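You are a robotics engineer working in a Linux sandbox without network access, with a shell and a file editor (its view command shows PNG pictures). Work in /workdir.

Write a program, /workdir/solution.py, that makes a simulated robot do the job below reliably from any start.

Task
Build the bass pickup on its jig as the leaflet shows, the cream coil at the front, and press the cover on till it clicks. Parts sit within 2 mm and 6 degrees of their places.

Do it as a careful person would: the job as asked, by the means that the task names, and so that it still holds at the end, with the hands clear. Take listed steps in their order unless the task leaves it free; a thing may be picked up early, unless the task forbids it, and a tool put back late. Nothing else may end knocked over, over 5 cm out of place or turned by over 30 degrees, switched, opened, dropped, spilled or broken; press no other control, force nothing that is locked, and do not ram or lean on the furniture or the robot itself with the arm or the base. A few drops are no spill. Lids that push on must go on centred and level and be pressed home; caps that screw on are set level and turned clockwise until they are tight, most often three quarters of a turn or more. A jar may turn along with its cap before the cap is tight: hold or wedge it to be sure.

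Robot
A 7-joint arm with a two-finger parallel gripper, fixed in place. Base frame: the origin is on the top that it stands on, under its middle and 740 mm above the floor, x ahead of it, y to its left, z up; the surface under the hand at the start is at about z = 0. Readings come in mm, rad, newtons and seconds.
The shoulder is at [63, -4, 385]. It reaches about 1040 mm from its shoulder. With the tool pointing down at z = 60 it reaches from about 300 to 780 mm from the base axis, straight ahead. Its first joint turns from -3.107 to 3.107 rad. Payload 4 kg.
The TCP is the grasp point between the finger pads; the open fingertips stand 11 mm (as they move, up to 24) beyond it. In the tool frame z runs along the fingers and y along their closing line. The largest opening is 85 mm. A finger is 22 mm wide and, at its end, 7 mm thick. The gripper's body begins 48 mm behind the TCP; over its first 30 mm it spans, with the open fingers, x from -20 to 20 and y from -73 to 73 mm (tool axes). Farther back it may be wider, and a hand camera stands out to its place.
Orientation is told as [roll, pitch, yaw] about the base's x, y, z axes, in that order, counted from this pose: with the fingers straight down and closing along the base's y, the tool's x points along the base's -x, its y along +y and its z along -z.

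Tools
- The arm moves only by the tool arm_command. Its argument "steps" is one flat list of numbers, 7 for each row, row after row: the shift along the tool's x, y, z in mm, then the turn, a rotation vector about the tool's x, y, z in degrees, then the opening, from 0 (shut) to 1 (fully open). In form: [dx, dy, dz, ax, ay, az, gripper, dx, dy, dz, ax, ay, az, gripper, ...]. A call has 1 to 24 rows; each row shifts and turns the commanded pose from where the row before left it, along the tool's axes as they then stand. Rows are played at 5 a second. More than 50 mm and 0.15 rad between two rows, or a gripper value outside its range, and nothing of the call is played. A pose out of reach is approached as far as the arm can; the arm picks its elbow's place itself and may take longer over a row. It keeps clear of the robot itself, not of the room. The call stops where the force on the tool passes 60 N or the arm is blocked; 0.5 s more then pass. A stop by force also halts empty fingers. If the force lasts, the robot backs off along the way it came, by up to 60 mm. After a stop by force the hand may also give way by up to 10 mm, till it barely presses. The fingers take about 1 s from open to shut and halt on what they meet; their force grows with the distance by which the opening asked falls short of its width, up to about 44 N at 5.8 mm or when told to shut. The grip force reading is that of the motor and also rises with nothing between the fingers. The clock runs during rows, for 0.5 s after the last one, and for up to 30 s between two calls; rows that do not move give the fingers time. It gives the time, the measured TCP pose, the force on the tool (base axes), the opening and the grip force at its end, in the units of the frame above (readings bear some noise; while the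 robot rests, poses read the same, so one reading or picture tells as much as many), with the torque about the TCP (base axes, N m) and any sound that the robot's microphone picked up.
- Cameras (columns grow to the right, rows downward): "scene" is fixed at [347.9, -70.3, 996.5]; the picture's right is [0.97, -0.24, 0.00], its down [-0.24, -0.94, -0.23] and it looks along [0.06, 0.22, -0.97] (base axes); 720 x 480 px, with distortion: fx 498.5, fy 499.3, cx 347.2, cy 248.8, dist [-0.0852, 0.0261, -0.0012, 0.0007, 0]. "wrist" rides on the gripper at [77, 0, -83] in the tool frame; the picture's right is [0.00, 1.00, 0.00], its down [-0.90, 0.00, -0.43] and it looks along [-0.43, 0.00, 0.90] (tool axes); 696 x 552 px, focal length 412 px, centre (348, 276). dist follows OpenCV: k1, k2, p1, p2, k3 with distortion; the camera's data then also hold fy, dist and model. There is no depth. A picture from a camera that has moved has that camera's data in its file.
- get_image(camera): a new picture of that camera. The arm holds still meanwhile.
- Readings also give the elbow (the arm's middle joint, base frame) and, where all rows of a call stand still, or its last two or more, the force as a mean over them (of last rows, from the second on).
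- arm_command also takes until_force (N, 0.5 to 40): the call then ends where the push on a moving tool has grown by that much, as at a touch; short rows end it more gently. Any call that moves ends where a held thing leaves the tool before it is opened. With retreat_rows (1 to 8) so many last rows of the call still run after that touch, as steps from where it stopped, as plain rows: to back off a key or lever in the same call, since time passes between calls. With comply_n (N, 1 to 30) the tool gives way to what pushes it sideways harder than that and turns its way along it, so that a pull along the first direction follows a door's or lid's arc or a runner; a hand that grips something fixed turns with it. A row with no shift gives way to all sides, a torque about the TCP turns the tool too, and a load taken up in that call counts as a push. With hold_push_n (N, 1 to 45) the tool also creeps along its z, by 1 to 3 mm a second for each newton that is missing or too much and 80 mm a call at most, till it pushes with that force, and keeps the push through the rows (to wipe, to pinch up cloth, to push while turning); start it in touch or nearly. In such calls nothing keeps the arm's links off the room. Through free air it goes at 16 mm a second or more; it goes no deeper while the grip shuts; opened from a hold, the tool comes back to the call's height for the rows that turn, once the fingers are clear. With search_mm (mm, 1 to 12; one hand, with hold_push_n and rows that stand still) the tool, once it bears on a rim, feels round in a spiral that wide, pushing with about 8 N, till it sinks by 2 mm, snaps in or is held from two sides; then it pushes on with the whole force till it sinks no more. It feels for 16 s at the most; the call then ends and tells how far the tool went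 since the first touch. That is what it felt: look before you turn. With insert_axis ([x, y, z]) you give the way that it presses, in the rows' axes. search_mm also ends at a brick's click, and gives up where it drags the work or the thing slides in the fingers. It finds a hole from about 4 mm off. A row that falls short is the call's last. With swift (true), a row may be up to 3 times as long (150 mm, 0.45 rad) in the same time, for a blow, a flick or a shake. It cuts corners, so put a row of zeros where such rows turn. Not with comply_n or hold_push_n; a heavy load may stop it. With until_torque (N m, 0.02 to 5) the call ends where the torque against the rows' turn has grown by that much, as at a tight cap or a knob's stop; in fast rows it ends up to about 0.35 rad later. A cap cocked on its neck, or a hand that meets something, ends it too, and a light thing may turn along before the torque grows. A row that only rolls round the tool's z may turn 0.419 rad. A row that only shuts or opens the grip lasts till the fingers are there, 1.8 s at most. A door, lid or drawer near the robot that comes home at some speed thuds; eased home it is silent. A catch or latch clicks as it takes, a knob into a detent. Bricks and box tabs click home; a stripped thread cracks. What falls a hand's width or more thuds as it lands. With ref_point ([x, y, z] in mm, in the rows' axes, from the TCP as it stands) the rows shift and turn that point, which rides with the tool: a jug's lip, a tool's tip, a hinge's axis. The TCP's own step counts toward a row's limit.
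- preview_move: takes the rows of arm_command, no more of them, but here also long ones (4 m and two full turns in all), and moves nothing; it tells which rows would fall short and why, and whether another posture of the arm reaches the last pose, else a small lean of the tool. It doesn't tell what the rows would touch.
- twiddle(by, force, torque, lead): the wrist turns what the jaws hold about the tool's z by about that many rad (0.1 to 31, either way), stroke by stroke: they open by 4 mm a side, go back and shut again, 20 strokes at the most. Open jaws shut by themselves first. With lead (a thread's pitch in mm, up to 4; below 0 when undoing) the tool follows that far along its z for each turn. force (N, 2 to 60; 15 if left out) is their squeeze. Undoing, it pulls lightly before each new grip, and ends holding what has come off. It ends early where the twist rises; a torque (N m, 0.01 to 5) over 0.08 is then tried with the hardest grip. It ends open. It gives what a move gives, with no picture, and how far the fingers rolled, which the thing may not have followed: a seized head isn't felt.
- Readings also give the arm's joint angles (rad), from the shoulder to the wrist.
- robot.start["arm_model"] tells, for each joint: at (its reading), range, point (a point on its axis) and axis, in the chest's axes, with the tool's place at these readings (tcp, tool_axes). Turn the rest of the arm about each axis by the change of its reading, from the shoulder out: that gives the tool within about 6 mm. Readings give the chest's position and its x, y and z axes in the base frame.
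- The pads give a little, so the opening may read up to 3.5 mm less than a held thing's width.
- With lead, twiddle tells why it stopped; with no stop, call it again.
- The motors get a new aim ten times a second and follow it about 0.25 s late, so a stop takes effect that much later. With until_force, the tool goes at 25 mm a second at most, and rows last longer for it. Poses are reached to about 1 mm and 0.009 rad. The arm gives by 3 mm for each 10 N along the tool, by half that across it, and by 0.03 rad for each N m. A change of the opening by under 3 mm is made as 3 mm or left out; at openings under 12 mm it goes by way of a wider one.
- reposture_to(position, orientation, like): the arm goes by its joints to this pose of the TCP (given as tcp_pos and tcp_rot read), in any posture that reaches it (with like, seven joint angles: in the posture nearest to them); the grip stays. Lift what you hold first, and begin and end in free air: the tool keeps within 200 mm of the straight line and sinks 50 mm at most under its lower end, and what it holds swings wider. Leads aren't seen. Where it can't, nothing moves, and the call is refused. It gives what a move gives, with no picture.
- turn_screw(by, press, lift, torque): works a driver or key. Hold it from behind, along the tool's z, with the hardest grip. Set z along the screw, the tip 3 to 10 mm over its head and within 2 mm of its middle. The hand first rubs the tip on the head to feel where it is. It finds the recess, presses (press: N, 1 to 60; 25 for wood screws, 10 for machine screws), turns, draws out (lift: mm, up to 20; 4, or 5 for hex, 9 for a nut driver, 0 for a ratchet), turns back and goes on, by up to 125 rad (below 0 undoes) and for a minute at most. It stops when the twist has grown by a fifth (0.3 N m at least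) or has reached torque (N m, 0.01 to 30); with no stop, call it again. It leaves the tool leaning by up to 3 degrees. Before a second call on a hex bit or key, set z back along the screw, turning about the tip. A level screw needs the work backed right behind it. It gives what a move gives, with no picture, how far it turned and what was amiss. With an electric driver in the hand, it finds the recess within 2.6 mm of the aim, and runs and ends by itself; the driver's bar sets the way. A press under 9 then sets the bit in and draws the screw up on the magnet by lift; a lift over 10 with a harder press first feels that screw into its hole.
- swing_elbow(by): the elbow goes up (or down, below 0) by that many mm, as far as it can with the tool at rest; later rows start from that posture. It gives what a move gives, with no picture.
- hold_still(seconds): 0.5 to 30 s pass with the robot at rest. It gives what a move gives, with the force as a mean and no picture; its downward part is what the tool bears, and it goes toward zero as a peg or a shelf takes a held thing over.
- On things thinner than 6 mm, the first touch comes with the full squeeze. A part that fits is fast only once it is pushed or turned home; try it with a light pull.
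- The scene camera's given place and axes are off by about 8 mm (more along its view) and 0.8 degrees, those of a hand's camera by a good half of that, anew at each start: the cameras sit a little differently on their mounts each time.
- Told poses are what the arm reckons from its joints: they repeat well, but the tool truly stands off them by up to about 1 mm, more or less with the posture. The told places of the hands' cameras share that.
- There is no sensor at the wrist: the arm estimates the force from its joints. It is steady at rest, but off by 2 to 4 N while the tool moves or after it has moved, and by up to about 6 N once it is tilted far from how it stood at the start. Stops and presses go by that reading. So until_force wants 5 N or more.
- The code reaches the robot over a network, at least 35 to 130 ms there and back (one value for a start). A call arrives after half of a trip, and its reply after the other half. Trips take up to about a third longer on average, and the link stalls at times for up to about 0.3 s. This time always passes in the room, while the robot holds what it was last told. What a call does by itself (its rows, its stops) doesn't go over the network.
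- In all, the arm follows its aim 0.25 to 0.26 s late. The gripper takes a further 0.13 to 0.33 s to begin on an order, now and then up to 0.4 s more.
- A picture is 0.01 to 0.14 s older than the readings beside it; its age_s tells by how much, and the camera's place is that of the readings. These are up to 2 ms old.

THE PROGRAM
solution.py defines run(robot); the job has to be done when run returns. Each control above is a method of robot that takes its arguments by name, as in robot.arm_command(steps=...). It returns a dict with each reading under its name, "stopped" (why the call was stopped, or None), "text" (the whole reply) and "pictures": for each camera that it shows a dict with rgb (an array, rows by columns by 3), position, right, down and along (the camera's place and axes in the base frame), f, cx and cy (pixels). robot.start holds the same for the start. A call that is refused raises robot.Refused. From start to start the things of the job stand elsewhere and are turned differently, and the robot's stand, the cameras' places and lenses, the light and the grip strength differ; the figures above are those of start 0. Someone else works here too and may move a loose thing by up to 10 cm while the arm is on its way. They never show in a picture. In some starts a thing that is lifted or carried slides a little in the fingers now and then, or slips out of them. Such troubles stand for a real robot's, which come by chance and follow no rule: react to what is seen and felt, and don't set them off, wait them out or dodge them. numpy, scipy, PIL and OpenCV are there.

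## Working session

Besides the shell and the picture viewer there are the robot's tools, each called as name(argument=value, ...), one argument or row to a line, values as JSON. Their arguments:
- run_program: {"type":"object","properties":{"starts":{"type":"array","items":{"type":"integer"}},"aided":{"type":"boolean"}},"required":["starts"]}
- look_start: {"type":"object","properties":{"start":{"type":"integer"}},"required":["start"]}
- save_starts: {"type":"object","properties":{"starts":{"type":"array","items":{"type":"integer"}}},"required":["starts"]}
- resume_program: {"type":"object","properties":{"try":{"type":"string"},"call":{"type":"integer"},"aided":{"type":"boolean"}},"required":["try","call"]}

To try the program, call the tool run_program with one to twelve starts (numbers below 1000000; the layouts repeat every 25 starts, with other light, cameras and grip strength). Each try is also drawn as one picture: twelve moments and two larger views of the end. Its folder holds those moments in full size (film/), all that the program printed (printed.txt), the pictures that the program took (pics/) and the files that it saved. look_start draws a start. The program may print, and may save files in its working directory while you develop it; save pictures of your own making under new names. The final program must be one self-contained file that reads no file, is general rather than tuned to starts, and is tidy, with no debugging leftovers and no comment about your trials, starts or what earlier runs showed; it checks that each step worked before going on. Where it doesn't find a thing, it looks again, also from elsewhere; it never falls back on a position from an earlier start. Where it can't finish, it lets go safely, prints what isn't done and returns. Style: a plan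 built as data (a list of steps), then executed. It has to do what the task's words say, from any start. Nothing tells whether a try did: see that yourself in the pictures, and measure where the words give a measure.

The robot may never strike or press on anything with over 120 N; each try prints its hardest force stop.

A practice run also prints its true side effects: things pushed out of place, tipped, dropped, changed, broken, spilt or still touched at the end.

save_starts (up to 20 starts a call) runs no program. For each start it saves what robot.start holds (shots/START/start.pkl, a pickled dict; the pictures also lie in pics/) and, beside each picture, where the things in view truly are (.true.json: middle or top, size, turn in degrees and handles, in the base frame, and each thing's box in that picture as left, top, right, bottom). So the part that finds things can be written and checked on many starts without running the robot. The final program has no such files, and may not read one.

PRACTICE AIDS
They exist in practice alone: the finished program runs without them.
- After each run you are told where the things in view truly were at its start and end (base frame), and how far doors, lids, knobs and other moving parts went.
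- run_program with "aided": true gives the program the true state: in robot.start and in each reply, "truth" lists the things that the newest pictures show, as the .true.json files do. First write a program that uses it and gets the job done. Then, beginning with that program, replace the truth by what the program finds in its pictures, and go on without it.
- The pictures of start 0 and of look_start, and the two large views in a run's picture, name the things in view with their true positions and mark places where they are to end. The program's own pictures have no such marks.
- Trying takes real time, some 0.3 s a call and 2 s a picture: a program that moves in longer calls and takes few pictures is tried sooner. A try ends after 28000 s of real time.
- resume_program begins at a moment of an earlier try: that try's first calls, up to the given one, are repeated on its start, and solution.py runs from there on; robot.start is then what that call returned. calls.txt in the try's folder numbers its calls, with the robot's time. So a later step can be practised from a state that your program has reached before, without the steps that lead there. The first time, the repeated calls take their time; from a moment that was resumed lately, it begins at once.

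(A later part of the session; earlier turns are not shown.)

View /workdir/tmp/a.png

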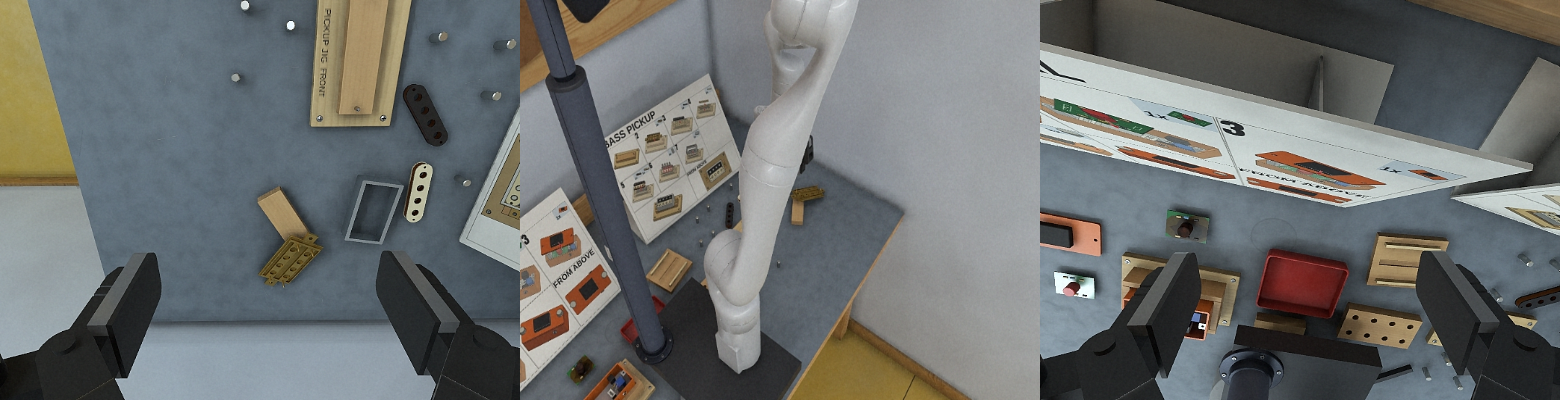

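```bash
cd /workdir; cat dev/ORDER; wc -l dev/*.py; cat dev/job.py
```

```text
core kin vis0 shapes vis1 fit find arm bench grasp job
   126 dev/arm.py
    40 dev/base.py
   112 dev/bench.py
    98 dev/core.py
   142 dev/core_old.py
    12 dev/e1.py
    28 dev/e2.py
    24 dev/e3.py
    27 dev/e4.py
    23 dev/e5.py
     8 dev/ed.py
    20 dev/final.py
   218 dev/find.py
    92 dev/fit.py
   241 dev/grasp.py
    34 dev/inj.py
    35 dev/inj2.py
   636 dev/job.py
   108 dev/kin.py
    83 dev/lib.py
   122 dev/mc.py
    59 dev/meas.py
    13 dev/mont.py
    18 dev/rs.py
    36 dev/s1.py
    51 dev/scr.py
    65 dev/shapes.py
   153 dev/vis0.py
   156 dev/vis0_old.py
    67 dev/vis1.py
    16 dev/x1.py
    22 dev/x2.py
    13 dev/x3.py
     1 dev/x4.py
     2 dev/x5.py
    31 dev/x6.py
     6 dev/x7.py
    30 dev/x8.py
    35 dev/x9.py
  3003 total


# ---------------------------------------------------------------- the job

Step = namedtuple("Step", "text part base seat entry let_go way")
Step.__doc__ = """One part to fit: its seat in the frame of the part it goes on, the height over the seat at which it
first meets that part, the height at which the fingers must let go, and the way it goes in."""

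PLAN = [
    Step("base plate onto the jig's pins", "base plate", "jig", flat(0, 0, JIG_TOP), 9.5, 0, "lower"),
    Step("ceramic bar into the middle channel", "bar", "base plate", flat(0, 0, 3), 3, 0, "tuck_in"),
    Step("spacer into the front channel", "spacer", "base plate", flat(0, -20.9, 3), 3, 0, "tuck_in"),
    Step("spacer into the back channel", "spacer", "base plate", flat(0, 20.9, 3), 3, 0, "tuck_in"),
    Step("cream coil onto the front posts", "cream coil", "base plate", flat(0, -ROW, 13), 6, 0, "lower"),
    Step("black coil onto the back posts", "black coil", "base plate", flat(0, ROW, 13), 6, 3.4, "lower"),
    *(Step(f"pole piece into hole {k + 1} of the {coil}", "pole piece", coil, flat(x, 0, -10), 21, 10.5, "lower")
      for coil in ("cream coil", "black coil") for k, x in enumerate(HOLES)),
    Step("cover on till it clicks", "cover", "base plate", flat(0, 0, 3), 21, 0, "snap_on"),
]

TRIES = 14
CARRY = 58.0
TOP, RIM_OPENING, TIP_ALLOWANCE = 23.0, 42.0, 0.8
REGISTERED = np.array([0.8, 0.8, 0.5, 0.001, 0.001, 0.002])
SETTLED = np.array([0.35, 0.35, 0.15, 0.001, 0.001, 0.005])
ON_SEAT = np.array([0.5, 0.35, 3.0, 0.006, 0.04, 0.006])
IN_HOLE = np.array([0.15, 0.15, 3.0, 0.002, 0.002, 0.002])
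NUDGES = [(0, 0), (-0.7, 0), (0.7, 0), (0, 0.6), (0, -0.6), (-1.4, 0), (1.4, 0), (-0.8, 0.7), (-0.8, -0.7), (0.8, 0.7),
          (0.8, -0.7), (-2.2, 0), (2.2, 0)]

# A strip goes into its channel by one corner: that corner's offset toward the end wall, toward the side wall and
# upward, and how much of the sideways and of the lengthwise tilt is left.
TUCK = [(-2.0, -2.0, 5.5, 1, 1), (-2.0, -2.0, -0.3, 1, 1), (3.5, -2.0, -0.3, 1, 1), (3.5, -2.0, -0.8, 1, 0),
        (1.0, 3.0, -1.3, 1, 0), (0.5, 2.4, -1.6, 0, 0), (0, 0, -2.5, 0, 0)]


def facing(pose, frame):
    """Of a pose and its half turn, the one that points the way of the frame."""
    return pose if pose.rot[:, 0] @ frame.rot[:, 0] > 0 else pose @ flat(0, 0, 0, math.pi)


class Builder:
    def __init__(self, robot):
        self.robot = robot
        self.arm = Arm(robot)
        self.bench = Bench()
        self.held = self.taken = self.grasp = self.amiss = None
        self.jolted = False
        self.fitted, self.perches, self.unchecked = {}, {}, set()
        self.troubled_spots, self.doubted_spots, self.empty_spots, self.cramped_spots = [], [], [], []
        self.dragged, self.lucky_nudges = [], {}
        self.surveys = 0

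    # ---- getting about

    def travel(self, goal, first=(), then=()):
        if self.arm.joints[5] < 0:
            self.carry(from_polar(azimuth(self.arm.pose.pos), 420, OVER_ALL + 90, 0, 0, polar(self.arm.pose)[5]))
            self.arm.unflip()
            trace('unflipped', self.arm.joints)  #dbg
        self.carry(goal, first, then)

    def carry(self, goal, first=(), then=()):
        arm = self.arm
        hanging = tip_reach(min(first, default=arm.width)) if self.held is None else 42.0
        height = OVER_ALL if self.bench.leaflet is None else CARRY + hanging
        rows = self.bench.route(arm.aim, goal, arm.joints[6], max(arm.opening, arm.width), height)
        if rows is None:
            raise Setback("no free way for the arm")
        arm.glide([*first, *rows, *then])
        arm.raise_elbow()

    def view_of(self, target, distance, twist=-180, lean=0):
        """A list with a picture of the target, or an empty one if the camera cannot get there."""
        tool = self.bench.viewpoint(target, distance, rad(twist), rad(lean))
        if tool is not None:
            with contextlib.suppress(Setback):
                self.travel(tool)
                return [self.arm.look()]
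        return []

    # ---- looking round

    def find_jig(self):
        """Finds the jig from high up: where the scene camera suggests it, and failing that all round the arm.

        Till the wrist camera is calibrated, the table may seem higher or lower than it is.
        """
        scene = View(self.robot.get_image(camera="scene")["pictures"]["scene"])
        guesses = [pose.pos for _, pose in Chart([scene], flat(200, 0), 700, 850, 2.5).search(JIG, keep=2, apart=60)]
        guesses += [from_polar(rad(bearing), 500, 0, 0, 0, 0).pos for bearing in range(-120, 121, 30)]
        for guess in guesses:
            views = self.view_of(guess, 410)
            for _, near in Chart(views, flat(*guess[:2]), 260, 260, 1.5).search(JIG, range(-24, 25, 6), 60, 3, 25):
                jig, mount, score = calibrate(flat(*near.pos[:2], 0, near.yaw), self.arm.mount, views)
                trace('find jig', pp(jig), score, pp(self.arm.mount.inv() @ mount))  #dbg
                if score > 0.7:
                    self.arm.mount = mount
                    return jig, self.view_of(jig.pos, 410) + views
        raise Setback("the jig is not in sight")

    def learn_bench(self):
        """Finds the jig, its front and the leaflet, calibrates the wrist camera on the jig, and lists the parts."""
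        bench = self.bench
        jig, views = self.find_jig()
        jig = fit(JIG, jig, views[:1])[0]
        if print_on(views[0], jig, 1) > print_on(views[0], jig, -1):
            jig = jig @ flat(0, 0, 0, math.pi)
        views += self.view_of(jig((0, 150, 0)), 410)
        ground = jig(np.mgrid[-250:300:10, -150:170:10, 0:1].reshape(3, -1).T)
        bench.hue = np.median(views[0].tints_at(ground[views[0].shows(ground)][None])[0], 0)[:2]
        bench.jig, bench.leaflet, bench.leaflet_half = jig, find_leaflet(views, jig), np.inf
        for twist, lean in ((-270, 0), (-225, 22), (-180, 0), (-135, -15), (-90, 0)):
            views += self.view_of(jig((0, 0, 20)), 190, twist, lean)
        wide = self.survey_views()
        showing = [view for view in views + wide if view.shows(jig.pos[None])[0]]
        jig, mount, score = calibrate(jig, self.arm.mount, showing)
        trace('jig', pp(jig), score, 'mount', pp(CAMERA.inv() @ mount), 'leaflet', pp(jig.inv() @ bench.leaflet), print_on(views[0], jig, 1), print_on(views[0], jig, -1))  #dbg
        if score < 0.5:
            raise Setback("the pictures of the jig do not agree")
        felt = self.press(flat(*jig.pos, jig.yaw).raised(JIG_TOP), NARROW, 5) - TIP_ALLOWANCE
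        trace('felt', felt, jig.pos[2] + felt)  #dbg
        jig, self.arm.mount, score = calibrate(jig.raised(felt * (abs(felt) < 3)), mount, showing, 0.02)
        trace('  again', pp(jig), score)  #dbg
        remount(views + wide, self.arm.mount)
        bench.jig, bench.leaflet = flat(*jig.pos, jig.yaw), find_leaflet(views + wide, jig)
        bench.built = [Thing(Kind("jig", JIG, WOOD), jig)]
        bench.centre_leaflet(views + wide)
        trace('leaflet', pp(jig.inv() @ bench.leaflet))  #dbg
        self.take_stock(wide)

    def survey_views(self):
        """Pictures of the whole station, each time from other places than the time before."""
        shift, rows = (0, 20, 45, -45)[self.surveys % 4], (-165, -15, 135)
        self.surveys += 1
        return [view for k, u in enumerate((-220, -70, 80, 230)) for v in rows[::1 if k % 2 else -1]
                for view in self.view_of(self.bench.jig((u + shift, v + shift / 2, 0)), 290)]

    def take_stock(self, views, centre=None, radius=np.inf):
        """Lists the loose things anew: all of them, or those within a radius of a centre."""
        bench = self.bench
        frame = flat(*(bench.jig.pos if centre is None else centre)[:2], 0, bench.jig.yaw)

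        def wanted(pos):
            return np.linalg.norm((pos - frame.pos)[:2]) < radius and bench.on_station(pos * (1, 1, 0), 1)[0] \
                and bench.jig.inv()(pos)[0] > STATION_LEFT - 40 and not is_among(pos, self.empty_spots)

        bench.loose = [thing for thing in bench.loose if np.linalg.norm((thing.pose.pos - frame.pos)[:2]) > radius - 15]
        chart = Chart(views, frame, min(400, radius + 60), min(310, radius + 60), 1.5)
        bench.loose += find_things(chart, bench.hue, bench.things, wanted, self.perches,
                                   lambda pos: 0.06 * self.troubles_at(pos))
        for t in bench.loose: trace('   stock', t.kind.name, '%.2f' % t.score, pp(t.pose))  #dbg

    def troubles_at(self, pos):
        return sum(np.linalg.norm((pos - spot)[:2]) < 15 for spot in self.troubled_spots)

    def look_round(self, centre):
        """Lists the things round a spot anew; every third time at the same spot, those of the whole station."""
        self.troubled_spots.append(centre)
        targets = centre + 60 * np.array([(1, 1, 0), (1, -1, 0), (-1, -1, 0), (-1, 1, 0)])
        views = [view for target in targets for view in self.view_of(target, 260)]
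        if self.troubles_at(centre) % 3:
            self.take_stock(views, centre, 150)
        else:
            self.take_stock(views + self.survey_views())

    def nearest(self, part):
        """The loose part of this name to take next, first any on the work; looked for anew if none is known."""
        bench = self.bench
        for again in (False, True):
            if again:
                self.take_stock(self.survey_views())
            parts = [thing for thing in bench.loose if thing.kind.part == part]
            if parts:
                return min(parts, key=lambda thing: (
                    not bench.on_work(thing), len(thing.failed_grasps) + self.troubles_at(thing.pose.pos) // 2,
                    thing.kind.toppled, np.linalg.norm(thing.pose.pos - bench.jig.pos)))
        raise Setback(f"no {part} is in sight")

    # ---- handling

    def holds_firmly(self):
        return self.grasp.direct and self.arm.width > self.grasp.width - 3.5

    def fetch(self, part):
        """Ends with a part of this name in the fingers, held so that it can be fitted."""
        for _ in range(4):
            if self.held is None:
                self.pick(self.nearest(part))
            elif self.held.kind.part != part or not self.holds_firmly():
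                put = self.set_aside()
                self.pick(put if put.kind.part == part else self.nearest(part))
            if self.holds_firmly():
                return
        raise Setback(f"no firm hold on the {part}")

    def pick(self, thing, depth=0):
        """Takes a loose thing up, first setting aside the parts that are in the way."""
        looked = False
        for _ in range(6):
            grasp, blockers = choose_grasp(self.bench, thing)
            blockers = burdens(self.bench, thing) or blockers
            if blockers and depth < 2:
                trace('blocked by', blockers[0].kind.name)  #dbg
                self.pick(blockers[0], depth + 1)
                self.set_aside()
                looked = False
            elif grasp is None:
                self.make_room(thing)
                raise Setback(f"no way to grasp the {thing.kind.name}", thing.pose.pos)
            elif looked:
                return self.take(thing, grasp)
            else:
                self.travel(backed_off(grasp.tool, 55))
                self.confirm(thing)
                looked = True
        raise Setback(f"the way to the {thing.kind.name} does not come free")

    def make_room(self, thing):
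        """Where a second round of pictures still shows no way to a thing, drags it or a block beside it a little."""
        arm = self.arm
        if not is_among(thing.pose.pos, self.cramped_spots):
            return self.cramped_spots.append(thing.pose.pos)
        mover, start, end = choose_drag(self.bench, thing, self.dragged)
        trace('drag', mover and mover.kind.name, start and pp(mover.pose.inv() @ start @ Pose(rot=DOWN)), start and end.pos - start.pos)  #dbg
        if mover is not None:
            self.dragged.append(mover.kind)
            self.travel(start.raised(12), [0.0])
            arm.feel(line(arm.aim, start.raised(-4), 1.5), 7)
            pressed = arm.aim.raised(-3)
            end = end.raised(pressed.pos[2] - start.pos[2])
            arm.move([pressed, *line(pressed, end, 3.0), end])
            trace('  dragged', arm.pose.pos - start.pos, arm.force)  #dbg
            arm.move(line(arm.aim, arm.aim.raised(30), 10.0))

    def confirm(self, thing):
        """Checks from close by that the thing is still there; one that a second round of pictures shows is believed."""
        seen = find_again(thing, self.arm.look(), self.bench.hue, self.bench.besides(thing))
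        if seen is not None:
            thing.pose = facing(seen.pose, thing.pose)
        elif not is_among(thing.pose.pos, self.doubted_spots):
            self.doubted_spots.append(thing.pose.pos)
            raise Setback(f"the {thing.kind.name} is not where it was", thing.pose.pos)

    def take(self, thing, grasp):
        arm = self.arm
        trace('take', thing.kind.name, 'tool', pp(grasp.tool @ Pose(rot=DOWN)), 'held', pp(grasp.held), grasp.width, grasp.opening, grasp.direct)  #dbg
        self.travel(backed_off(grasp.tool, 55), [grasp.opening], [backed_off(grasp.tool, 30)])
        arm.feel(line(arm.aim, Pose(grasp.tool.pos, arm.aim.rot), 4.0), 9)
        if np.linalg.norm(arm.pose.pos - grasp.tool.pos) < (4.5 if thing.kind.toppled else 2.5):
            shut = grasp.width - 8 if grasp.width > 20 else 0.0
            arm.move([shut, shut])
            trace('  shut', pp(arm.pose.inv() @ grasp.tool), arm.width, arm.reply['grasp_force'])  #dbg
            grasp = as_felt(grasp, arm.width)
            if max(EMPTY, grasp.width - 3.5) < arm.width < grasp.width + 2:
                self.bench.loose.remove(thing)
                slip = (arm.pose.inv() @ grasp.tool).pos * (1, 0, 1)
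                self.held, self.taken, self.grasp = Thing(grasp.kind, grasp.held.shifted(slip)), thing, grasp
                free = arm.aim.shifted(self.bench.way_out(thing))
                return arm.move([0.0, *through([arm.aim, free, *lifted(free)], 10.0)])
            if is_among(thing.pose.pos, self.doubted_spots) and arm.width < shut + EMPTY:
< truncated lines 304-381 >
...= None

    # ---- fitting

    def sighted(self, thing, view, in_view):
        """Where one picture shows a built thing, and how well; the jig in that picture takes out the camera's error."""
        bench, jig = self.bench, self.bench.built[0]
        seen = fit(JIG, jig.pose, [view], REGISTERED, [*bench.besides(jig), in_view])[0]
        pose, score = fit(thing.shape, seen @ jig.pose.inv() @ thing.pose, [view], SETTLED,
                          [*bench.besides(thing), in_view], (4, 2.5, 1.5))
        trace('  base', (seen.pos - jig.pose.pos), pp(thing.pose.inv() @ pose), '%.2f' % score)  #dbg
        return pose, score

    def seat_of(self, step, view=None, in_view=None):
        """Where the part of this step belongs: as reckoned, or as a picture shows it, with one more thing in view."""
        base = next(thing for thing in self.bench.built if thing.kind.name == step.base)
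        return (base.pose if view is None else self.sighted(base, view, in_view)[0]) @ step.seat

    def tool_for(self, seat):
        """The tool pose that puts the held part on its seat, the best way round."""
        ways = 12 if self.held.shape is POLE else 2
        tools = [seat @ flat(0, 0, 0, 2 * math.pi * k / ways) @ self.held.pose.inv() for k in range(ways)]
        return min(tools, key=lambda tool: (
            [not self.bench.allows(pose, self.grasp.width) for pose in [tool] + lifted(tool)], winding(tool)))

    def aim_at(self, step):
        """Hovers over the seat and measures the held part and its seat in one picture; gives the seat."""
        self.arm.clicked = False
        seat = self.seat_of(step)
        self.jolted = True
        self.unchecked.add(step)
        self.perches[step.part] = (seat.pos[2], seat.pos[2] + step.entry)
        self.travel(self.tool_for(seat).raised(step.entry + 8))
        view = self.measure_held()
        if not self.holds_firmly():
            raise Setback(f"the {step.part} has shifted in the fingers")
        seat = self.seat_of(step, view, Thing(self.held.kind, view.tool @ self.held.pose))
        checkpoint(self, step)  #dbg
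        return seat

    def enter(self, step, tool, slack, force):
        """Lowers the held part with a light force; where it meets an edge, lifts it and tries a little to the side."""
        arm = self.arm
        height = step.entry + 3.0
        lucky = self.lucky_nudges.get(step.part, (0, 0))
        for nudge in [lucky] + [nudge for nudge in NUDGES if nudge != lucky]:
            shifted = tool.shifted(flat(0, 0, 0, tool.yaw)((*nudge, 0)))
            arm.glide(line(arm.aim, shifted.raised(height)))
            bottom = arm.aim.raised((step.let_go or -3.5) - height)
            entered = arm.aim.raised(max(-6.0, bottom.pos[2] - arm.aim.pos[2] + 1.5))
            arm.feel(line(arm.aim, entered, 1.5) + line(entered, bottom, 3.0), force)
            height = arm.pose.pos[2] - tool.pos[2]
            trace('  peck', nudge, arm.pose.pos - tool.pos, arm.force)  #dbg
            if not self.holds_firmly():
                break
            if height < step.let_go + slack:
                self.lucky_nudges[step.part] = nudge
                return
            height += 2.5
        self.give_up_hold()

    def give_up_hold(self):
        """A part that does not go in is put down, and taken anew after a look at the work."""
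        raise Setback(f"the {self.held.kind.part} does not go in", self.bench.jig.pos)

    def lower(self, step, seat):
        self.enter(step, self.tool_for(seat), 1.6, 9 if self.held.shape is PLATE else 7)
        return self.let_go(4.5)

    def tuck_in(self, step, seat):
        """Dips one corner of the held strip into its channel, slides it to the walls and levels it there."""
        tool, half = self.tool_for(seat), self.held.shape.boxes[0, 1]
        end = math.copysign(1, seat.inv()(tool.pos)[0])
        side = math.copysign(1, step.seat.pos[1])
        corner = seat @ flat(end * half[0], side * half[1])
        roll = math.atan(1.6 / (2 * half[1] - 0.5)) if half[1] > 3 else rad(16)
        poses = [corner @ Pose((end * x, side * y, z), turn([-side * roll * rolled, end * rad(2.5) * pitched, 0]))
                 @ corner.inv() @ tool for x, y, z, rolled, pitched in TUCK]
        self.arm.glide(line(self.arm.aim, poses[0].raised(3)) + poses[:1])
        self.arm.move(through(poses, 2.0) + poses[-1:])
        trace('  tucked', self.arm.pose.pos - tool.pos, self.arm.force)  #dbg
        if self.arm.pose.pos[2] - tool.pos[2] > 2.2:
            self.give_up_hold()
        return self.let_go(4.5)

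    def snap_on(self, step, seat):
        """Pushes the cover down till it clicks; if it slides in the grip first, the fingertips press on its rim."""
        arm, tool = self.arm, self.tool_for(seat)
        self.enter(step, tool, 2.2, 7)
        for _ in range(9):
            if not arm.clicked and arm.pose.pos[2] > tool.pos[2] - 1.5:
                arm.move([arm.aim.raised(-2)] * 2)
                trace('  push', arm.pose.pos - tool.pos, arm.force)  #dbg
        thing = self.let_go(4.5)
        if not arm.clicked:
            self.press(seat.raised(TOP), RIM_OPENING, 42)
        return thing

    def press(self, top, opening, force):
        """Presses on a face with the fingertips till the force is there or it clicks; tells how high it was felt."""
        arm = self.arm
        tool = min((top @ flat(0, 0, tip_reach(opening), yaw) @ Pose(rot=DOWN) for yaw in (0, math.pi)), key=winding)
        self.travel(tool.raised(16), [opening])
        arm.feel(line(arm.aim, tool.raised(-3), 1.5), 7)
        for _ in range(2 + force // 5):
            arm.move([arm.aim.raised(-2.5)] * 2)
            trace('  press', arm.pose.pos - tool.pos, arm.force)  #dbg
            if arm.clicked or arm.force[2] > force:
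                break
        felt = arm.pose.pos[2] - tool.pos[2]
        arm.move([*line(arm.aim, tool.raised(40), 10.0), FULL_OPENING])
        return felt

    def look_at_work(self, across):
        """A slanting picture of the work from beside the jig or from its end."""
        frames = [self.bench.jig @ flat(0, 0, 95, rad(yaw + 90 * across)) for yaw in (0, 180)]
        self.travel(min((frame @ Pose((-40, 0, 0), DOWN) for frame in frames), key=winding))
        return self.arm.look()

    def plate_shows(self, step, view):
        """Whether the plate, once fitted, still shows on its pins."""
        newest = Thing(KINDS[step.part], self.seat_of(step))
        return step is PLAN[0] or self.sighted(self.bench.built[1], view, newest)[1] > 0.39

    def is_seated(self, step, view, leeway=2.0):
        """Whether the picture shows the part of this step down on its seat."""
        kind = KINDS[step.part]
        seat = self.seat_of(step, view, Thing(kind, self.seat_of(step)))
        upright = kind.shape is POLE
        guesses = [seat @ Pose((0, 0, rise), turn([0, pitch * rise / 40, 0])) for rise in (0, 1.5, 3, 6)
                   for pitch in ((0, 1, -1) if 0 < rise < 6 and not upright else (0,))]
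        slack = IN_HOLE if upright else ON_SEAT
        others = [thing for thing in self.bench.built if thing is not self.fitted.get(step)]
        pose, score = best_fit(kind.shape, guesses, [view], slack, others, (4, 2.5, 1.5), doubt=0.01)
        foot = corners_of(kind.shape.boxes[:1])[0, ::2]
        off = seat.inv()(pose(foot)) - foot
        trace('  seated', pp(seat.inv() @ pose), '%.2f' % score, np.abs(off).max(0))  #dbg
        down = (off < (1.8, 1.5, 1.5)).all() and (off > (-1.8, -1.5, -2.5)).all()
        return down and score > (0.25 if upright else 0.5) and self.plate_shows(step, view) \
            and tint_fits(Thing(kind, pose), [view], self.bench.hue, others, leeway)

    def inspect(self, step):
        """Tells whether the part sits, by its click or by a picture from one of two sides; gives the pictures too."""
        views, seated = [], self.arm.clicked and step.way == "snap_on"
        for across in (True, False):
            if not seated:
                views.append(self.look_at_work(across))
                seated = step.way != "snap_on" and self.is_seated(step, views[-1])
        self.unchecked.discard(step)
        return seated, views

    def fell_into_place(self, step):
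        """Whether a part has found its seat by itself: one that is listed there, or was over the work and is missed."""
        bench = self.bench
        parts = [thing for thing in bench.loose if thing.kind.part == step.part]
        there = [thing for thing in parts if np.linalg.norm(thing.pose.pos - self.seat_of(step).pos) < 4]
        missed = step in self.unchecked and len(parts) < sum(later.part == step.part for later in self.steps_left)
        if self.held or not (there or missed):
            return False
        seated = self.arm.clicked if step.way == "snap_on" else \
            all(self.is_seated(step, self.look_at_work(across), 1.2) for across in (True, False))
        self.unchecked.discard(step)
        bench.loose = [thing for thing in bench.loose if not (seated and thing in there)]
        return seated

    def unfit(self, steps):
        """Counts the parts of these steps as loose again, to be sought on the work too."""
        for step in steps:
            thing = self.fitted.pop(step)
            self.bench.built.remove(thing)
            self.perches[step.part] = (thing.pose.pos[2], thing.pose.pos[2] + step.entry)

    def check_plate(self, step, views):
        """Counts all the work as loose again if the plate has left its pins."""
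        if not any(self.plate_shows(step, view) for view in views):
            self.unfit(list(self.fitted))
            raise Setback("the base plate has left its pins", self.bench.jig.pos)

    def has_left(self, step, view):
        """Whether a picture has a free sight of a fitted part's seat, and does not show the part there."""
        thing = self.fitted[step]
        free = in_sight(view, thing.pose(top_points(thing.shape)), self.bench.besides(thing)).mean() > 0.6
        return free and not self.is_seated(step, view)

    def recheck_strips(self):
        """After a mishap over the work, checks that the strips are still in their channels, unless coils hide them."""
        strips = [step for step in self.fitted if step.way == "tuck_in"]
        if strips and any(KINDS[step.part].shape is COIL for step in self.steps_left):
            views = [self.look_at_work(across) for across in (True, False)]
            gone = [step for step in strips if all(self.has_left(step, view) for view in views)]
            if gone:
                self.check_plate(gone[0], views)
                self.unfit(gone)
                raise Setback(f"the {gone[0].part} has left its channel", self.bench.jig.pos)
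        self.jolted = False

    def take_back(self, step, thing, views):
        """Counts a part that does not sit as loose again."""
        bench = self.bench
        self.check_plate(step, views)
        guesses = along(thing.pose) + along(self.seat_of(step))
        thing.pose, thing.score = best_fit(thing.shape, guesses, views, ANYHOW, bench.things)
        trace('  astray', pp(self.seat_of(step).inv() @ thing.pose), '%.2f' % thing.score)  #dbg
        if thing.score < 0.45 or step.part == "spacer":
            self.unchecked.add(step)
            raise Setback(f"the {step.part} is not on its seat", bench.jig.pos)
        bench.loose.append(thing)
        raise Setback(f"the {step.part} does not sit right")

    # ---- working through the plan

    @property
    def steps_left(self):
        return [step for step in PLAN if step not in self.fitted]

    def do_next_step(self):
        step = self.steps_left[0]
        if self.jolted and self.held is None:
            self.recheck_strips()
        if not self.fell_into_place(step):
            self.fetch(step.part)
            thing = getattr(self, step.way)(step, self.aim_at(step))
            seated, views = self.inspect(step)
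            if not seated and thing.shape is POLE:
                self.press(self.seat_of(step).raised(TOP), 0.0, 8)
                seated, views = self.inspect(step)
            if not seated:
                self.take_back(step, thing, views)
        self.fitted[step] = Thing(KINDS[step.part], self.seat_of(step))
        self.bench.built.append(self.fitted[step])
        self.perches.pop(step.part, None)
        self.jolted = False
        trace('DONE', step.text, self.arm.reply['time'], 'call', self.robot.n)  #dbg

    def attempt(self, action):
        """Tells whether an action went through."""
        try:
            action()
        except Setback as setback:
            trace('SETBACK', setback)  #dbg
            self.amiss = self.amiss if setback.place is None else setback.place
        except (self.robot.Refused, np.linalg.LinAlgError):
            import traceback; trace('SETBACK refused', traceback.format_exc()[-300:])  #dbg
            self.arm.aim = self.arm.pose
        else:
            return True
        return False

    def persist(self, action):
        """Tries an action till it works; tells whether it did."""
        for _ in range(TRIES):
            if self.attempt(action):
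                return True
            if not self.attempt(self.recover):
                self.attempt(self.recover)
        return False

    def withdraw(self):
        """Leaves nothing in the fingers and lifts the hand clear."""
        if self.held is not None:
            self.set_aside()
        self.arm.move(line(self.arm.aim, self.arm.aim.raised(max(0.0, 200.0 - self.arm.aim.pos[2]))))


def is_among(pos, spots):
    return any(np.linalg.norm(pos - spot) < 4 for spot in spots)


def find_leaflet(views, jig):
    """A frame on the line of the leaflet's foot, behind the jig."""
    feet = Chart(views, flat(*jig((30, 215, 0))[:2], 0, jig.yaw), 200, 70, 1.5).search(LEAFLET_FOOT, yaws=360)
    if not feet:
        raise Setback("the leaflet is not in sight")
    return facing(feet[0][1], jig)


def print_on(view, jig, side):
    """How much print shows on the strip of the jig's board on one side of its block."""
    points = jig(np.mgrid[30:42:1.0, -48:48:0.7, 11.4:12].reshape(3, 12, -1).T[..., [1, 0, 2]] * (1, side, 1))
    return np.abs(np.diff(view.tints_at(points)[..., 2], axis=0)).mean()


def run(robot):
    robot = Spy(robot)  #dbg
    builder = Builder(robot)
    if builder.persist(builder.learn_bench):
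        for _ in range(3 * len(PLAN)):
            if not builder.steps_left or not builder.persist(builder.do_next_step):
                break
    builder.persist(builder.withdraw)
    left = [step.text for step in builder.steps_left]
    print("Not done: " + "; ".join(left) if left else "The pickup is built.")
run_ = run  #dbg
def run(robot):  #dbg
    try: run_(robot)  #dbg
    except Exception:  #dbg
        import traceback; trace(traceback.format_exc()); print('CRASH')  #dbg
    pickle.dump(LOG, open('log.pkl', 'wb'))  #dbg
```

```bash
cd /workdir; cat dev/arm.py; cat dev/core.py dev/kin.py
```

```text
# ---------------------------------------------------------------- moving the arm

class Setback(Exception):
    """A move or a check went wrong; the step starts over, after a look round the place if one is given."""

    def __init__(self, reason, place=None):
        super().__init__(reason)
        self.place = place


def rows_along(curve, step=42.0):
    """Cuts a curve of poses, given for 0 to 1, into rows that the arm accepts."""
    count = 1
    while True:
        poses = [curve(k / count) for k in range(count + 1)]
        moves = [a.inv() @ b for a, b in zip(poses, poses[1:])]
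        excess = max(max(np.linalg.norm(move.pos) / step, np.linalg.norm(rotvec(move.rot)) / 0.14) for move in moves)
        if excess <= 1.0001:
            return poses[1:]
        count = math.ceil(count * excess)


def line(start, goal, step=42.0):
    change = np.r_[goal.pos - start.pos, rotvec(goal.rot @ start.rot.T)]
    return rows_along(lambda share: start.nudged(change * share), step)


def through(poses, step):
    return [pose for start, goal in zip(poses, poses[1:]) for pose in line(start, goal, step)]


def sweep(start, goal, last_joint, bow):
    """A path that never winds the wrist past its end: straight for bow 0, round the first joint for bow 1."""
    first, last = polar(start), polar(goal)
    first[5] = last_joint - math.pi + wrap(first[5] - last_joint + math.pi)
    last[0] = first[0] + wrap(last[0] - first[0])

    def curve(share):
        values = first + (last - first) * share
        pos = bow * from_polar(*values).pos + (1 - bow) * (start.pos + (goal.pos - start.pos) * share)
        return from_polar(*polar(Pose(pos, DOWN))[:3], *values[3:])
    return rows_along(curve)


class Arm:
    def __init__(self, robot):
        self.robot = robot
        self.opening = FULL_OPENING
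        self.clicked = False
        self.read(robot.start)
        self.aim, self.lately = self.pose, self.pose.pos
        self.mount = self.pose.inv() @ camera_of(robot.start["pictures"]["wrist"])

    def read(self, reply):
        self.reply = reply
        self.pose = Pose(reply["tcp_pos"], Rotation.from_euler("xyz", reply["tcp_rot"]).as_matrix() @ DOWN)
        self.width = reply["gripper_width"]
        self.force = np.array(reply["force"])
        self.joints = np.array(reply["joint angles"])
        self.clicked |= any(sound in str(reply.get("heard")) for sound in ("snap", "click"))

    def play(self, path, **options):
        """Sends a path as rows, and tells whether the arm got to its end. A number in it sets the opening.

        `lately` keeps the place a few rows back, since a loss is noticed only that much later.
        """
        for first in range(0, len(path), 24):
            steps, trail = [], [self.aim.pos]
            for item in path[first:first + 24]:
                pose = item if isinstance(item, Pose) else self.aim
                self.opening = self.opening if pose is item else min(item, FULL_OPENING)
                move = self.aim.inv() @ pose
                steps += [*move.pos, *np.degrees(rotvec(move.rot)), self.opening / FULL_OPENING]
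                self.aim = pose
                trail.append(pose.pos)
            self.read(self.robot.arm_command(steps=[float(value) for value in steps], **options))
            self.lately = trail[max(0, np.linalg.norm(np.array(trail) - self.pose.pos, axis=1).argmin() - 3)]
            if self.reply["stopped"] or np.linalg.norm(self.pose.pos - self.aim.pos) > 25:
                trace('   short', self.reply['stopped'], self.pose.pos - self.aim.pos, self.joints) if not options else None  #dbg
                turned = np.abs(np.reshape(steps, (-1, 7))[:, 3:6]).max() > 0.5
                self.aim = Pose(self.pose.pos, self.pose.rot if turned else self.aim.rot)
                self.opening = min(self.width, FULL_OPENING) if self.opening else 0.0
                return False
        return True

    def move(self, path):
        if not self.play(path):
            raise Setback("the arm was stopped on its way")

    def glide(self, path):
        """Moves through free air, and draws the aim toward where the arm has come to rest."""
        self.move(path + path[-1:])
        shift, twist = self.pose.pos - self.aim.pos, rotvec(self.pose.rot @ self.aim.rot.T)
        self.aim = self.aim.nudged(np.r_[0.7 * shift, 0.5 * twist])

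    def feel(self, path, force):
        """Follows a straight path till the tool touches something."""
        start, way = self.aim, unit(path[-1].pos - self.aim.pos)
        if not self.play(path, until_force=force):
            self.aim = start.shifted(way * ((self.pose.pos - start.pos) @ way))

    def relaxed(self):
        """The aim at which the tool stays where it is and presses on nothing."""
        return Pose(self.pose.pos, self.aim.rot)

    def raise_elbow(self):
        """Brings the elbow back up where it has drifted sideways."""
        upright = posture(self.pose)
        sag = 0 if upright is None else SHOULDER_HEIGHT + UPPER_ARM * math.cos(upright[1]) - self.reply["elbow"][2]
        if sag > 25:
            self.read(self.robot.swing_elbow(by=float(sag)))
            self.aim = self.pose

    def unflip(self):
        """Brings a wrist that has flipped over back to its usual posture; for free air only."""
        self.read(self.robot.reposture_to(position=self.reply["tcp_pos"], orientation=self.reply["tcp_rot"],
                                          like=posture(self.pose).tolist()))
        self.aim = self.pose

    def look(self):
        reply = self.robot.get_image(camera="wrist")
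        LOG.append(dict(cam='wrist', jpg=None, pic={k: v for k, v in reply['pictures']['wrist'].items()}, reply={k: v for k, v in self.reply.items() if k != 'pictures'}, truth=reply.get('truth'), mount=(self.mount.pos, self.mount.rot)))  #dbg
        trace('  pic', len(LOG) - 1, 't', self.reply['time'])  #dbg
        return View(reply["pictures"]["wrist"], self.pose, self.mount, self.width)
import contextlib
import copy
import functools
import itertools
import math
from collections import namedtuple

import cv2
import numpy as np
from scipy import fft, ndimage
from scipy.spatial.transform import Rotation

rad = math.radians
UP = np.array([0.0, 0.0, 1.0])
DOWN = np.diag([-1.0, 1.0, -1.0])
SIDES = (1, -1)
QUARTERS = [(s, t) for s in SIDES for t in SIDES]


def turn(vector):
    return Rotation.from_rotvec(vector).as_matrix()


def turn_z(angle):
    return turn([0.0, 0.0, angle])


def rotvec(matrix):
    return Rotation.from_matrix(matrix).as_rotvec()


def unit(vector):
    return vector / np.maximum(np.linalg.norm(vector, axis=-1, keepdims=True), 1e-9)


def wrap(angle, period=2 * math.pi):
    return (angle + period / 2) % period - period / 2


class Pose:
    """A rigid frame: `a @ b` chains frames, `a(points)` maps points out of the frame."""

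    def __init__(self, pos=(0, 0, 0), rot=None):
        self.pos = np.array(pos, float)
        self.rot = np.eye(3) if rot is None else np.array(rot, float)

    def __matmul__(self, other):
        return Pose(self(other.pos), self.rot @ other.rot)

    def __call__(self, points):
        return np.asarray(points, float) @ self.rot.T + self.pos

    def inv(self):
        return Pose(-self.rot.T @ self.pos, self.rot.T)

    def shifted(self, shift):
        return Pose(self.pos + shift, self.rot)

    def raised(self, height):
        return self.shifted(UP * height)

    def nudged(self, step):
        return Pose(self.pos + step[:3], turn(step[3:]) @ self.rot)

    @property
    def yaw(self):
        return math.atan2(self.rot[1, 0], self.rot[0, 0])

    @property
    def tilt(self):
        return math.acos(min(1.0, abs(self.rot[2, 2])))


def flat(x, y, z=0.0, yaw=0.0):
    return Pose((x, y, z), turn_z(yaw))

import pickle, time  #dbg
LOG = []  #dbg
def trace(*a):  #dbg
    with open('trace.txt', 'a') as f: print(*a, file=f)  #dbg
def pp(p): return '(%.2f %.2f %.2f | %.2f %.2f %.2f)' % (*p.pos, *np.degrees(Rotation.from_matrix(p.rot).as_euler('xyz')))  #dbg
np.set_printoptions(precision=2, suppress=True, linewidth=200)  #dbg
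class Spy:  #dbg
    def __init__(self, robot): self.robot, self.n, self.start, self.Refused = robot, 0, robot.start, robot.Refused  #dbg
    def __getattr__(self, name):  #dbg
        def call(**k):  #dbg
            r = getattr(self.robot, name)(**k); self.n += 1  #dbg
            extra = [l for l in r['text'].split('\n') if l.split(':')[0] not in r or l.startswith('sound')] if name != 'get_image' else []  #dbg
            if r.get('heard'): trace('   heard', self.n, r['heard'])  #dbg
            if extra or (r['stopped'] and 'as much as was asked' not in r['stopped']): trace('   !', self.n, r.get('time'), r['stopped'], [l for l in extra if l != r['stopped']], {a: b for a, b in r.items() if 'search' in a or 'sound' in a})  #dbg
            return r  #dbg
        return call  #dbg
def checkpoint(b, step, tool=None):  #dbg
    P = lambda p: None if p is None else (p.pos, p.rot)  #dbg
    T = lambda ts: [(t.kind.name, P(t.pose)) for t in ts if t]  #dbg
    g = getattr(b, 'grasp', None)  #dbg
    pickle.dump(dict(jig=P(b.bench.jig), leaflet=P(b.bench.leaflet), hue=b.bench.hue, mount=P(b.arm.mount), aim=P(b.arm.aim), opening=b.arm.opening, loose=T(b.bench.loose), built=T(b.bench.built), held=T([b.held]), grasp=g and (P(g.tool), P(g.held), g.kind.name, *g[3:]), step=PLAN.index(step), tool=P(tool)), open('state_%d.pkl' % b.robot.n, 'wb'))  #dbg
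    trace('  ckpt', b.robot.n)  #dbg


# ---------------------------------------------------------------- the arm's build

AXIS = np.array([60.0, 0.0])
SHOULDER_HEIGHT, UPPER_ARM, FOREARM, HAND = 385.0, 420.8, 314.4, 309.5
WRIST_SPAN = (256.0, 727.0)
WRIST_BENT = 0.22
FULL_OPENING, NARROW, EMPTY = 85.0, 12.5, 0.5
CAMERA = Pose((77.0, 0.0, -83.0), np.array([[0, 1, 0], [-0.9024, 0, -0.4309], [-0.4309, 0, 0.9024]]).T)


def block(hx, hy, top, foot=0.0, x=0.0, y=0.0):
    """A box as its low and high corner."""
    return (x - hx, y - hy, foot), (x + hx, y + hy, top)


def corners_of(boxes):
    return np.array([[(x, y, z) for x in box[:, 0] for y in box[:, 1] for z in box[:, 2]] for box in np.array(boxes)])


def skin_of(boxes, pitch):
    """Points on the faces of boxes, at most a pitch apart."""
    points = []
    for low, high in np.array(boxes, float):
        axes = [np.linspace(a, b, math.ceil(abs(b - a) / pitch) + 1) for a, b in zip(low, high)]
        grid = np.stack(np.meshgrid(*axes), -1)
        points.append(grid[((grid == low) | (grid == high)).any(-1)])
    return np.vstack(points)


def inside(boxes, points, margin=0.0):
    return ((points > boxes[:, :1] - margin) & (points < boxes[:, 1:] + margin)).all(2).any(0)


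def tip_reach(width):
    """How far the fingertips stand beyond the TCP at this opening."""
    return 24.0 - 57.2 + math.sqrt(57.2 ** 2 - (width / 2 - 6) ** 2)


def finger_boxes(width):
    half, tip = width / 2, tip_reach(width)
    return np.array([box for side in (1, -1) for box in (
        block(11, 3.5, tip, tip - 38, y=side * (half + 3.5)),
        block(7.5, 3.5, tip - 3, tip - 45, y=side * (half + 10.5)),
        block(20, 10, tip - 38, tip - 56, y=side * (half + 11)),
        block(20, 25, tip - 50, -75, y=side * (half + 26)))])


@functools.lru_cache(None)
def finger_skin(width, opening):
    """Points round the space that the ends of the fingers sweep as they shut from an opening to a width."""
    half, sweep, tip = width / 2, (opening - width) / 4, tip_reach(width)
    return skin_of([box for side in SIDES for box in (
        block(11, 3.5 + sweep, tip, tip - 38, y=side * (half + 3.5 + sweep)),
        block(7.5, 3, tip - 4, tip - 38, y=side * (opening / 2 + 10)))], 3.0)


@functools.lru_cache(None)
def hand_skin(opening):
    """Points round the hand behind its fingers: linkage, body, wrist and camera."""
    return skin_of([block(20, 38 + 0.41 * opening, -25, -78), block(32, 40, -52, -78), block(42, 45, -78, -HAND),
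                    block(20, 20, -66, -115, x=80), block(45, 48, -140, -185, x=40)], 16.0)


STAND_BOXES = np.array([block(101, 169, 104, 73, x=21, y=48), block(28, 28, 700, 104, x=-15, y=165),
                        block(48, 48, 400, 0, x=60)])


def azimuth(pos):
    return math.atan2(pos[1] - AXIS[1], pos[0] - AXIS[0])


def polar(pose):
    """A tool pose as azimuth, radius, height, lean (two numbers) and twist about the first joint."""
    bearing = azimuth(pose.pos)
    local = turn_z(-bearing) @ pose.rot @ DOWN
    lean = unit(np.cross(UP, local[:, 2])) * math.acos(min(1.0, local[2, 2]))
    twist = Pose(rot=turn(-lean) @ local).yaw % (2 * math.pi) - 2 * math.pi
    return np.array([bearing, np.linalg.norm(pose.pos[:2] - AXIS), pose.pos[2], lean[0], lean[1], twist])


def winding(tool):
    """How far the last joint stands from the middle of its range at this tool pose."""
    return abs(polar(tool)[5] + math.pi)


def from_polar(bearing, radius, z, lean_x, lean_y, twist):
    return Pose((AXIS[0] + radius * math.cos(bearing), AXIS[1] + radius * math.sin(bearing), z),
                turn_z(bearing) @ turn([lean_x, lean_y, 0]) @ turn_z(twist) @ DOWN)


def posture(pose):
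    """The joint angles, elbow up, for a tool pose; None out of reach, at a joint's end or near a wrist flip."""
    wrist = pose((0, 0, -HAND))
    out, up = np.linalg.norm(wrist[:2] - AXIS), wrist[2] - SHOULDER_HEIGHT
    span = math.hypot(out, up)
    if not WRIST_SPAN[0] < span < WRIST_SPAN[1] or out < 150:
        return None
    elbow = math.acos((span ** 2 - UPPER_ARM ** 2 - FOREARM ** 2) / (2 * UPPER_ARM * FOREARM))
    shoulder = math.atan2(out, up) - math.acos((UPPER_ARM ** 2 + span ** 2 - FOREARM ** 2) / (2 * UPPER_ARM * span))
    hand = turn([0, -shoulder - elbow, 0]) @ turn_z(-azimuth(wrist)) @ pose.rot
    if hand[0, 2] < WRIST_BENT or hand[2, 2] < math.cos(1.95):
        return None
    swivel = math.atan2(hand[1, 2], hand[0, 2])
    hand = turn_z(-swivel) @ hand
    roll = wrap(math.pi - math.atan2(hand[1, 0], hand[1, 1]))
    return np.array([azimuth(wrist), shoulder, 0.0, elbow, -swivel, math.acos(hand[2, 2]), roll])
```

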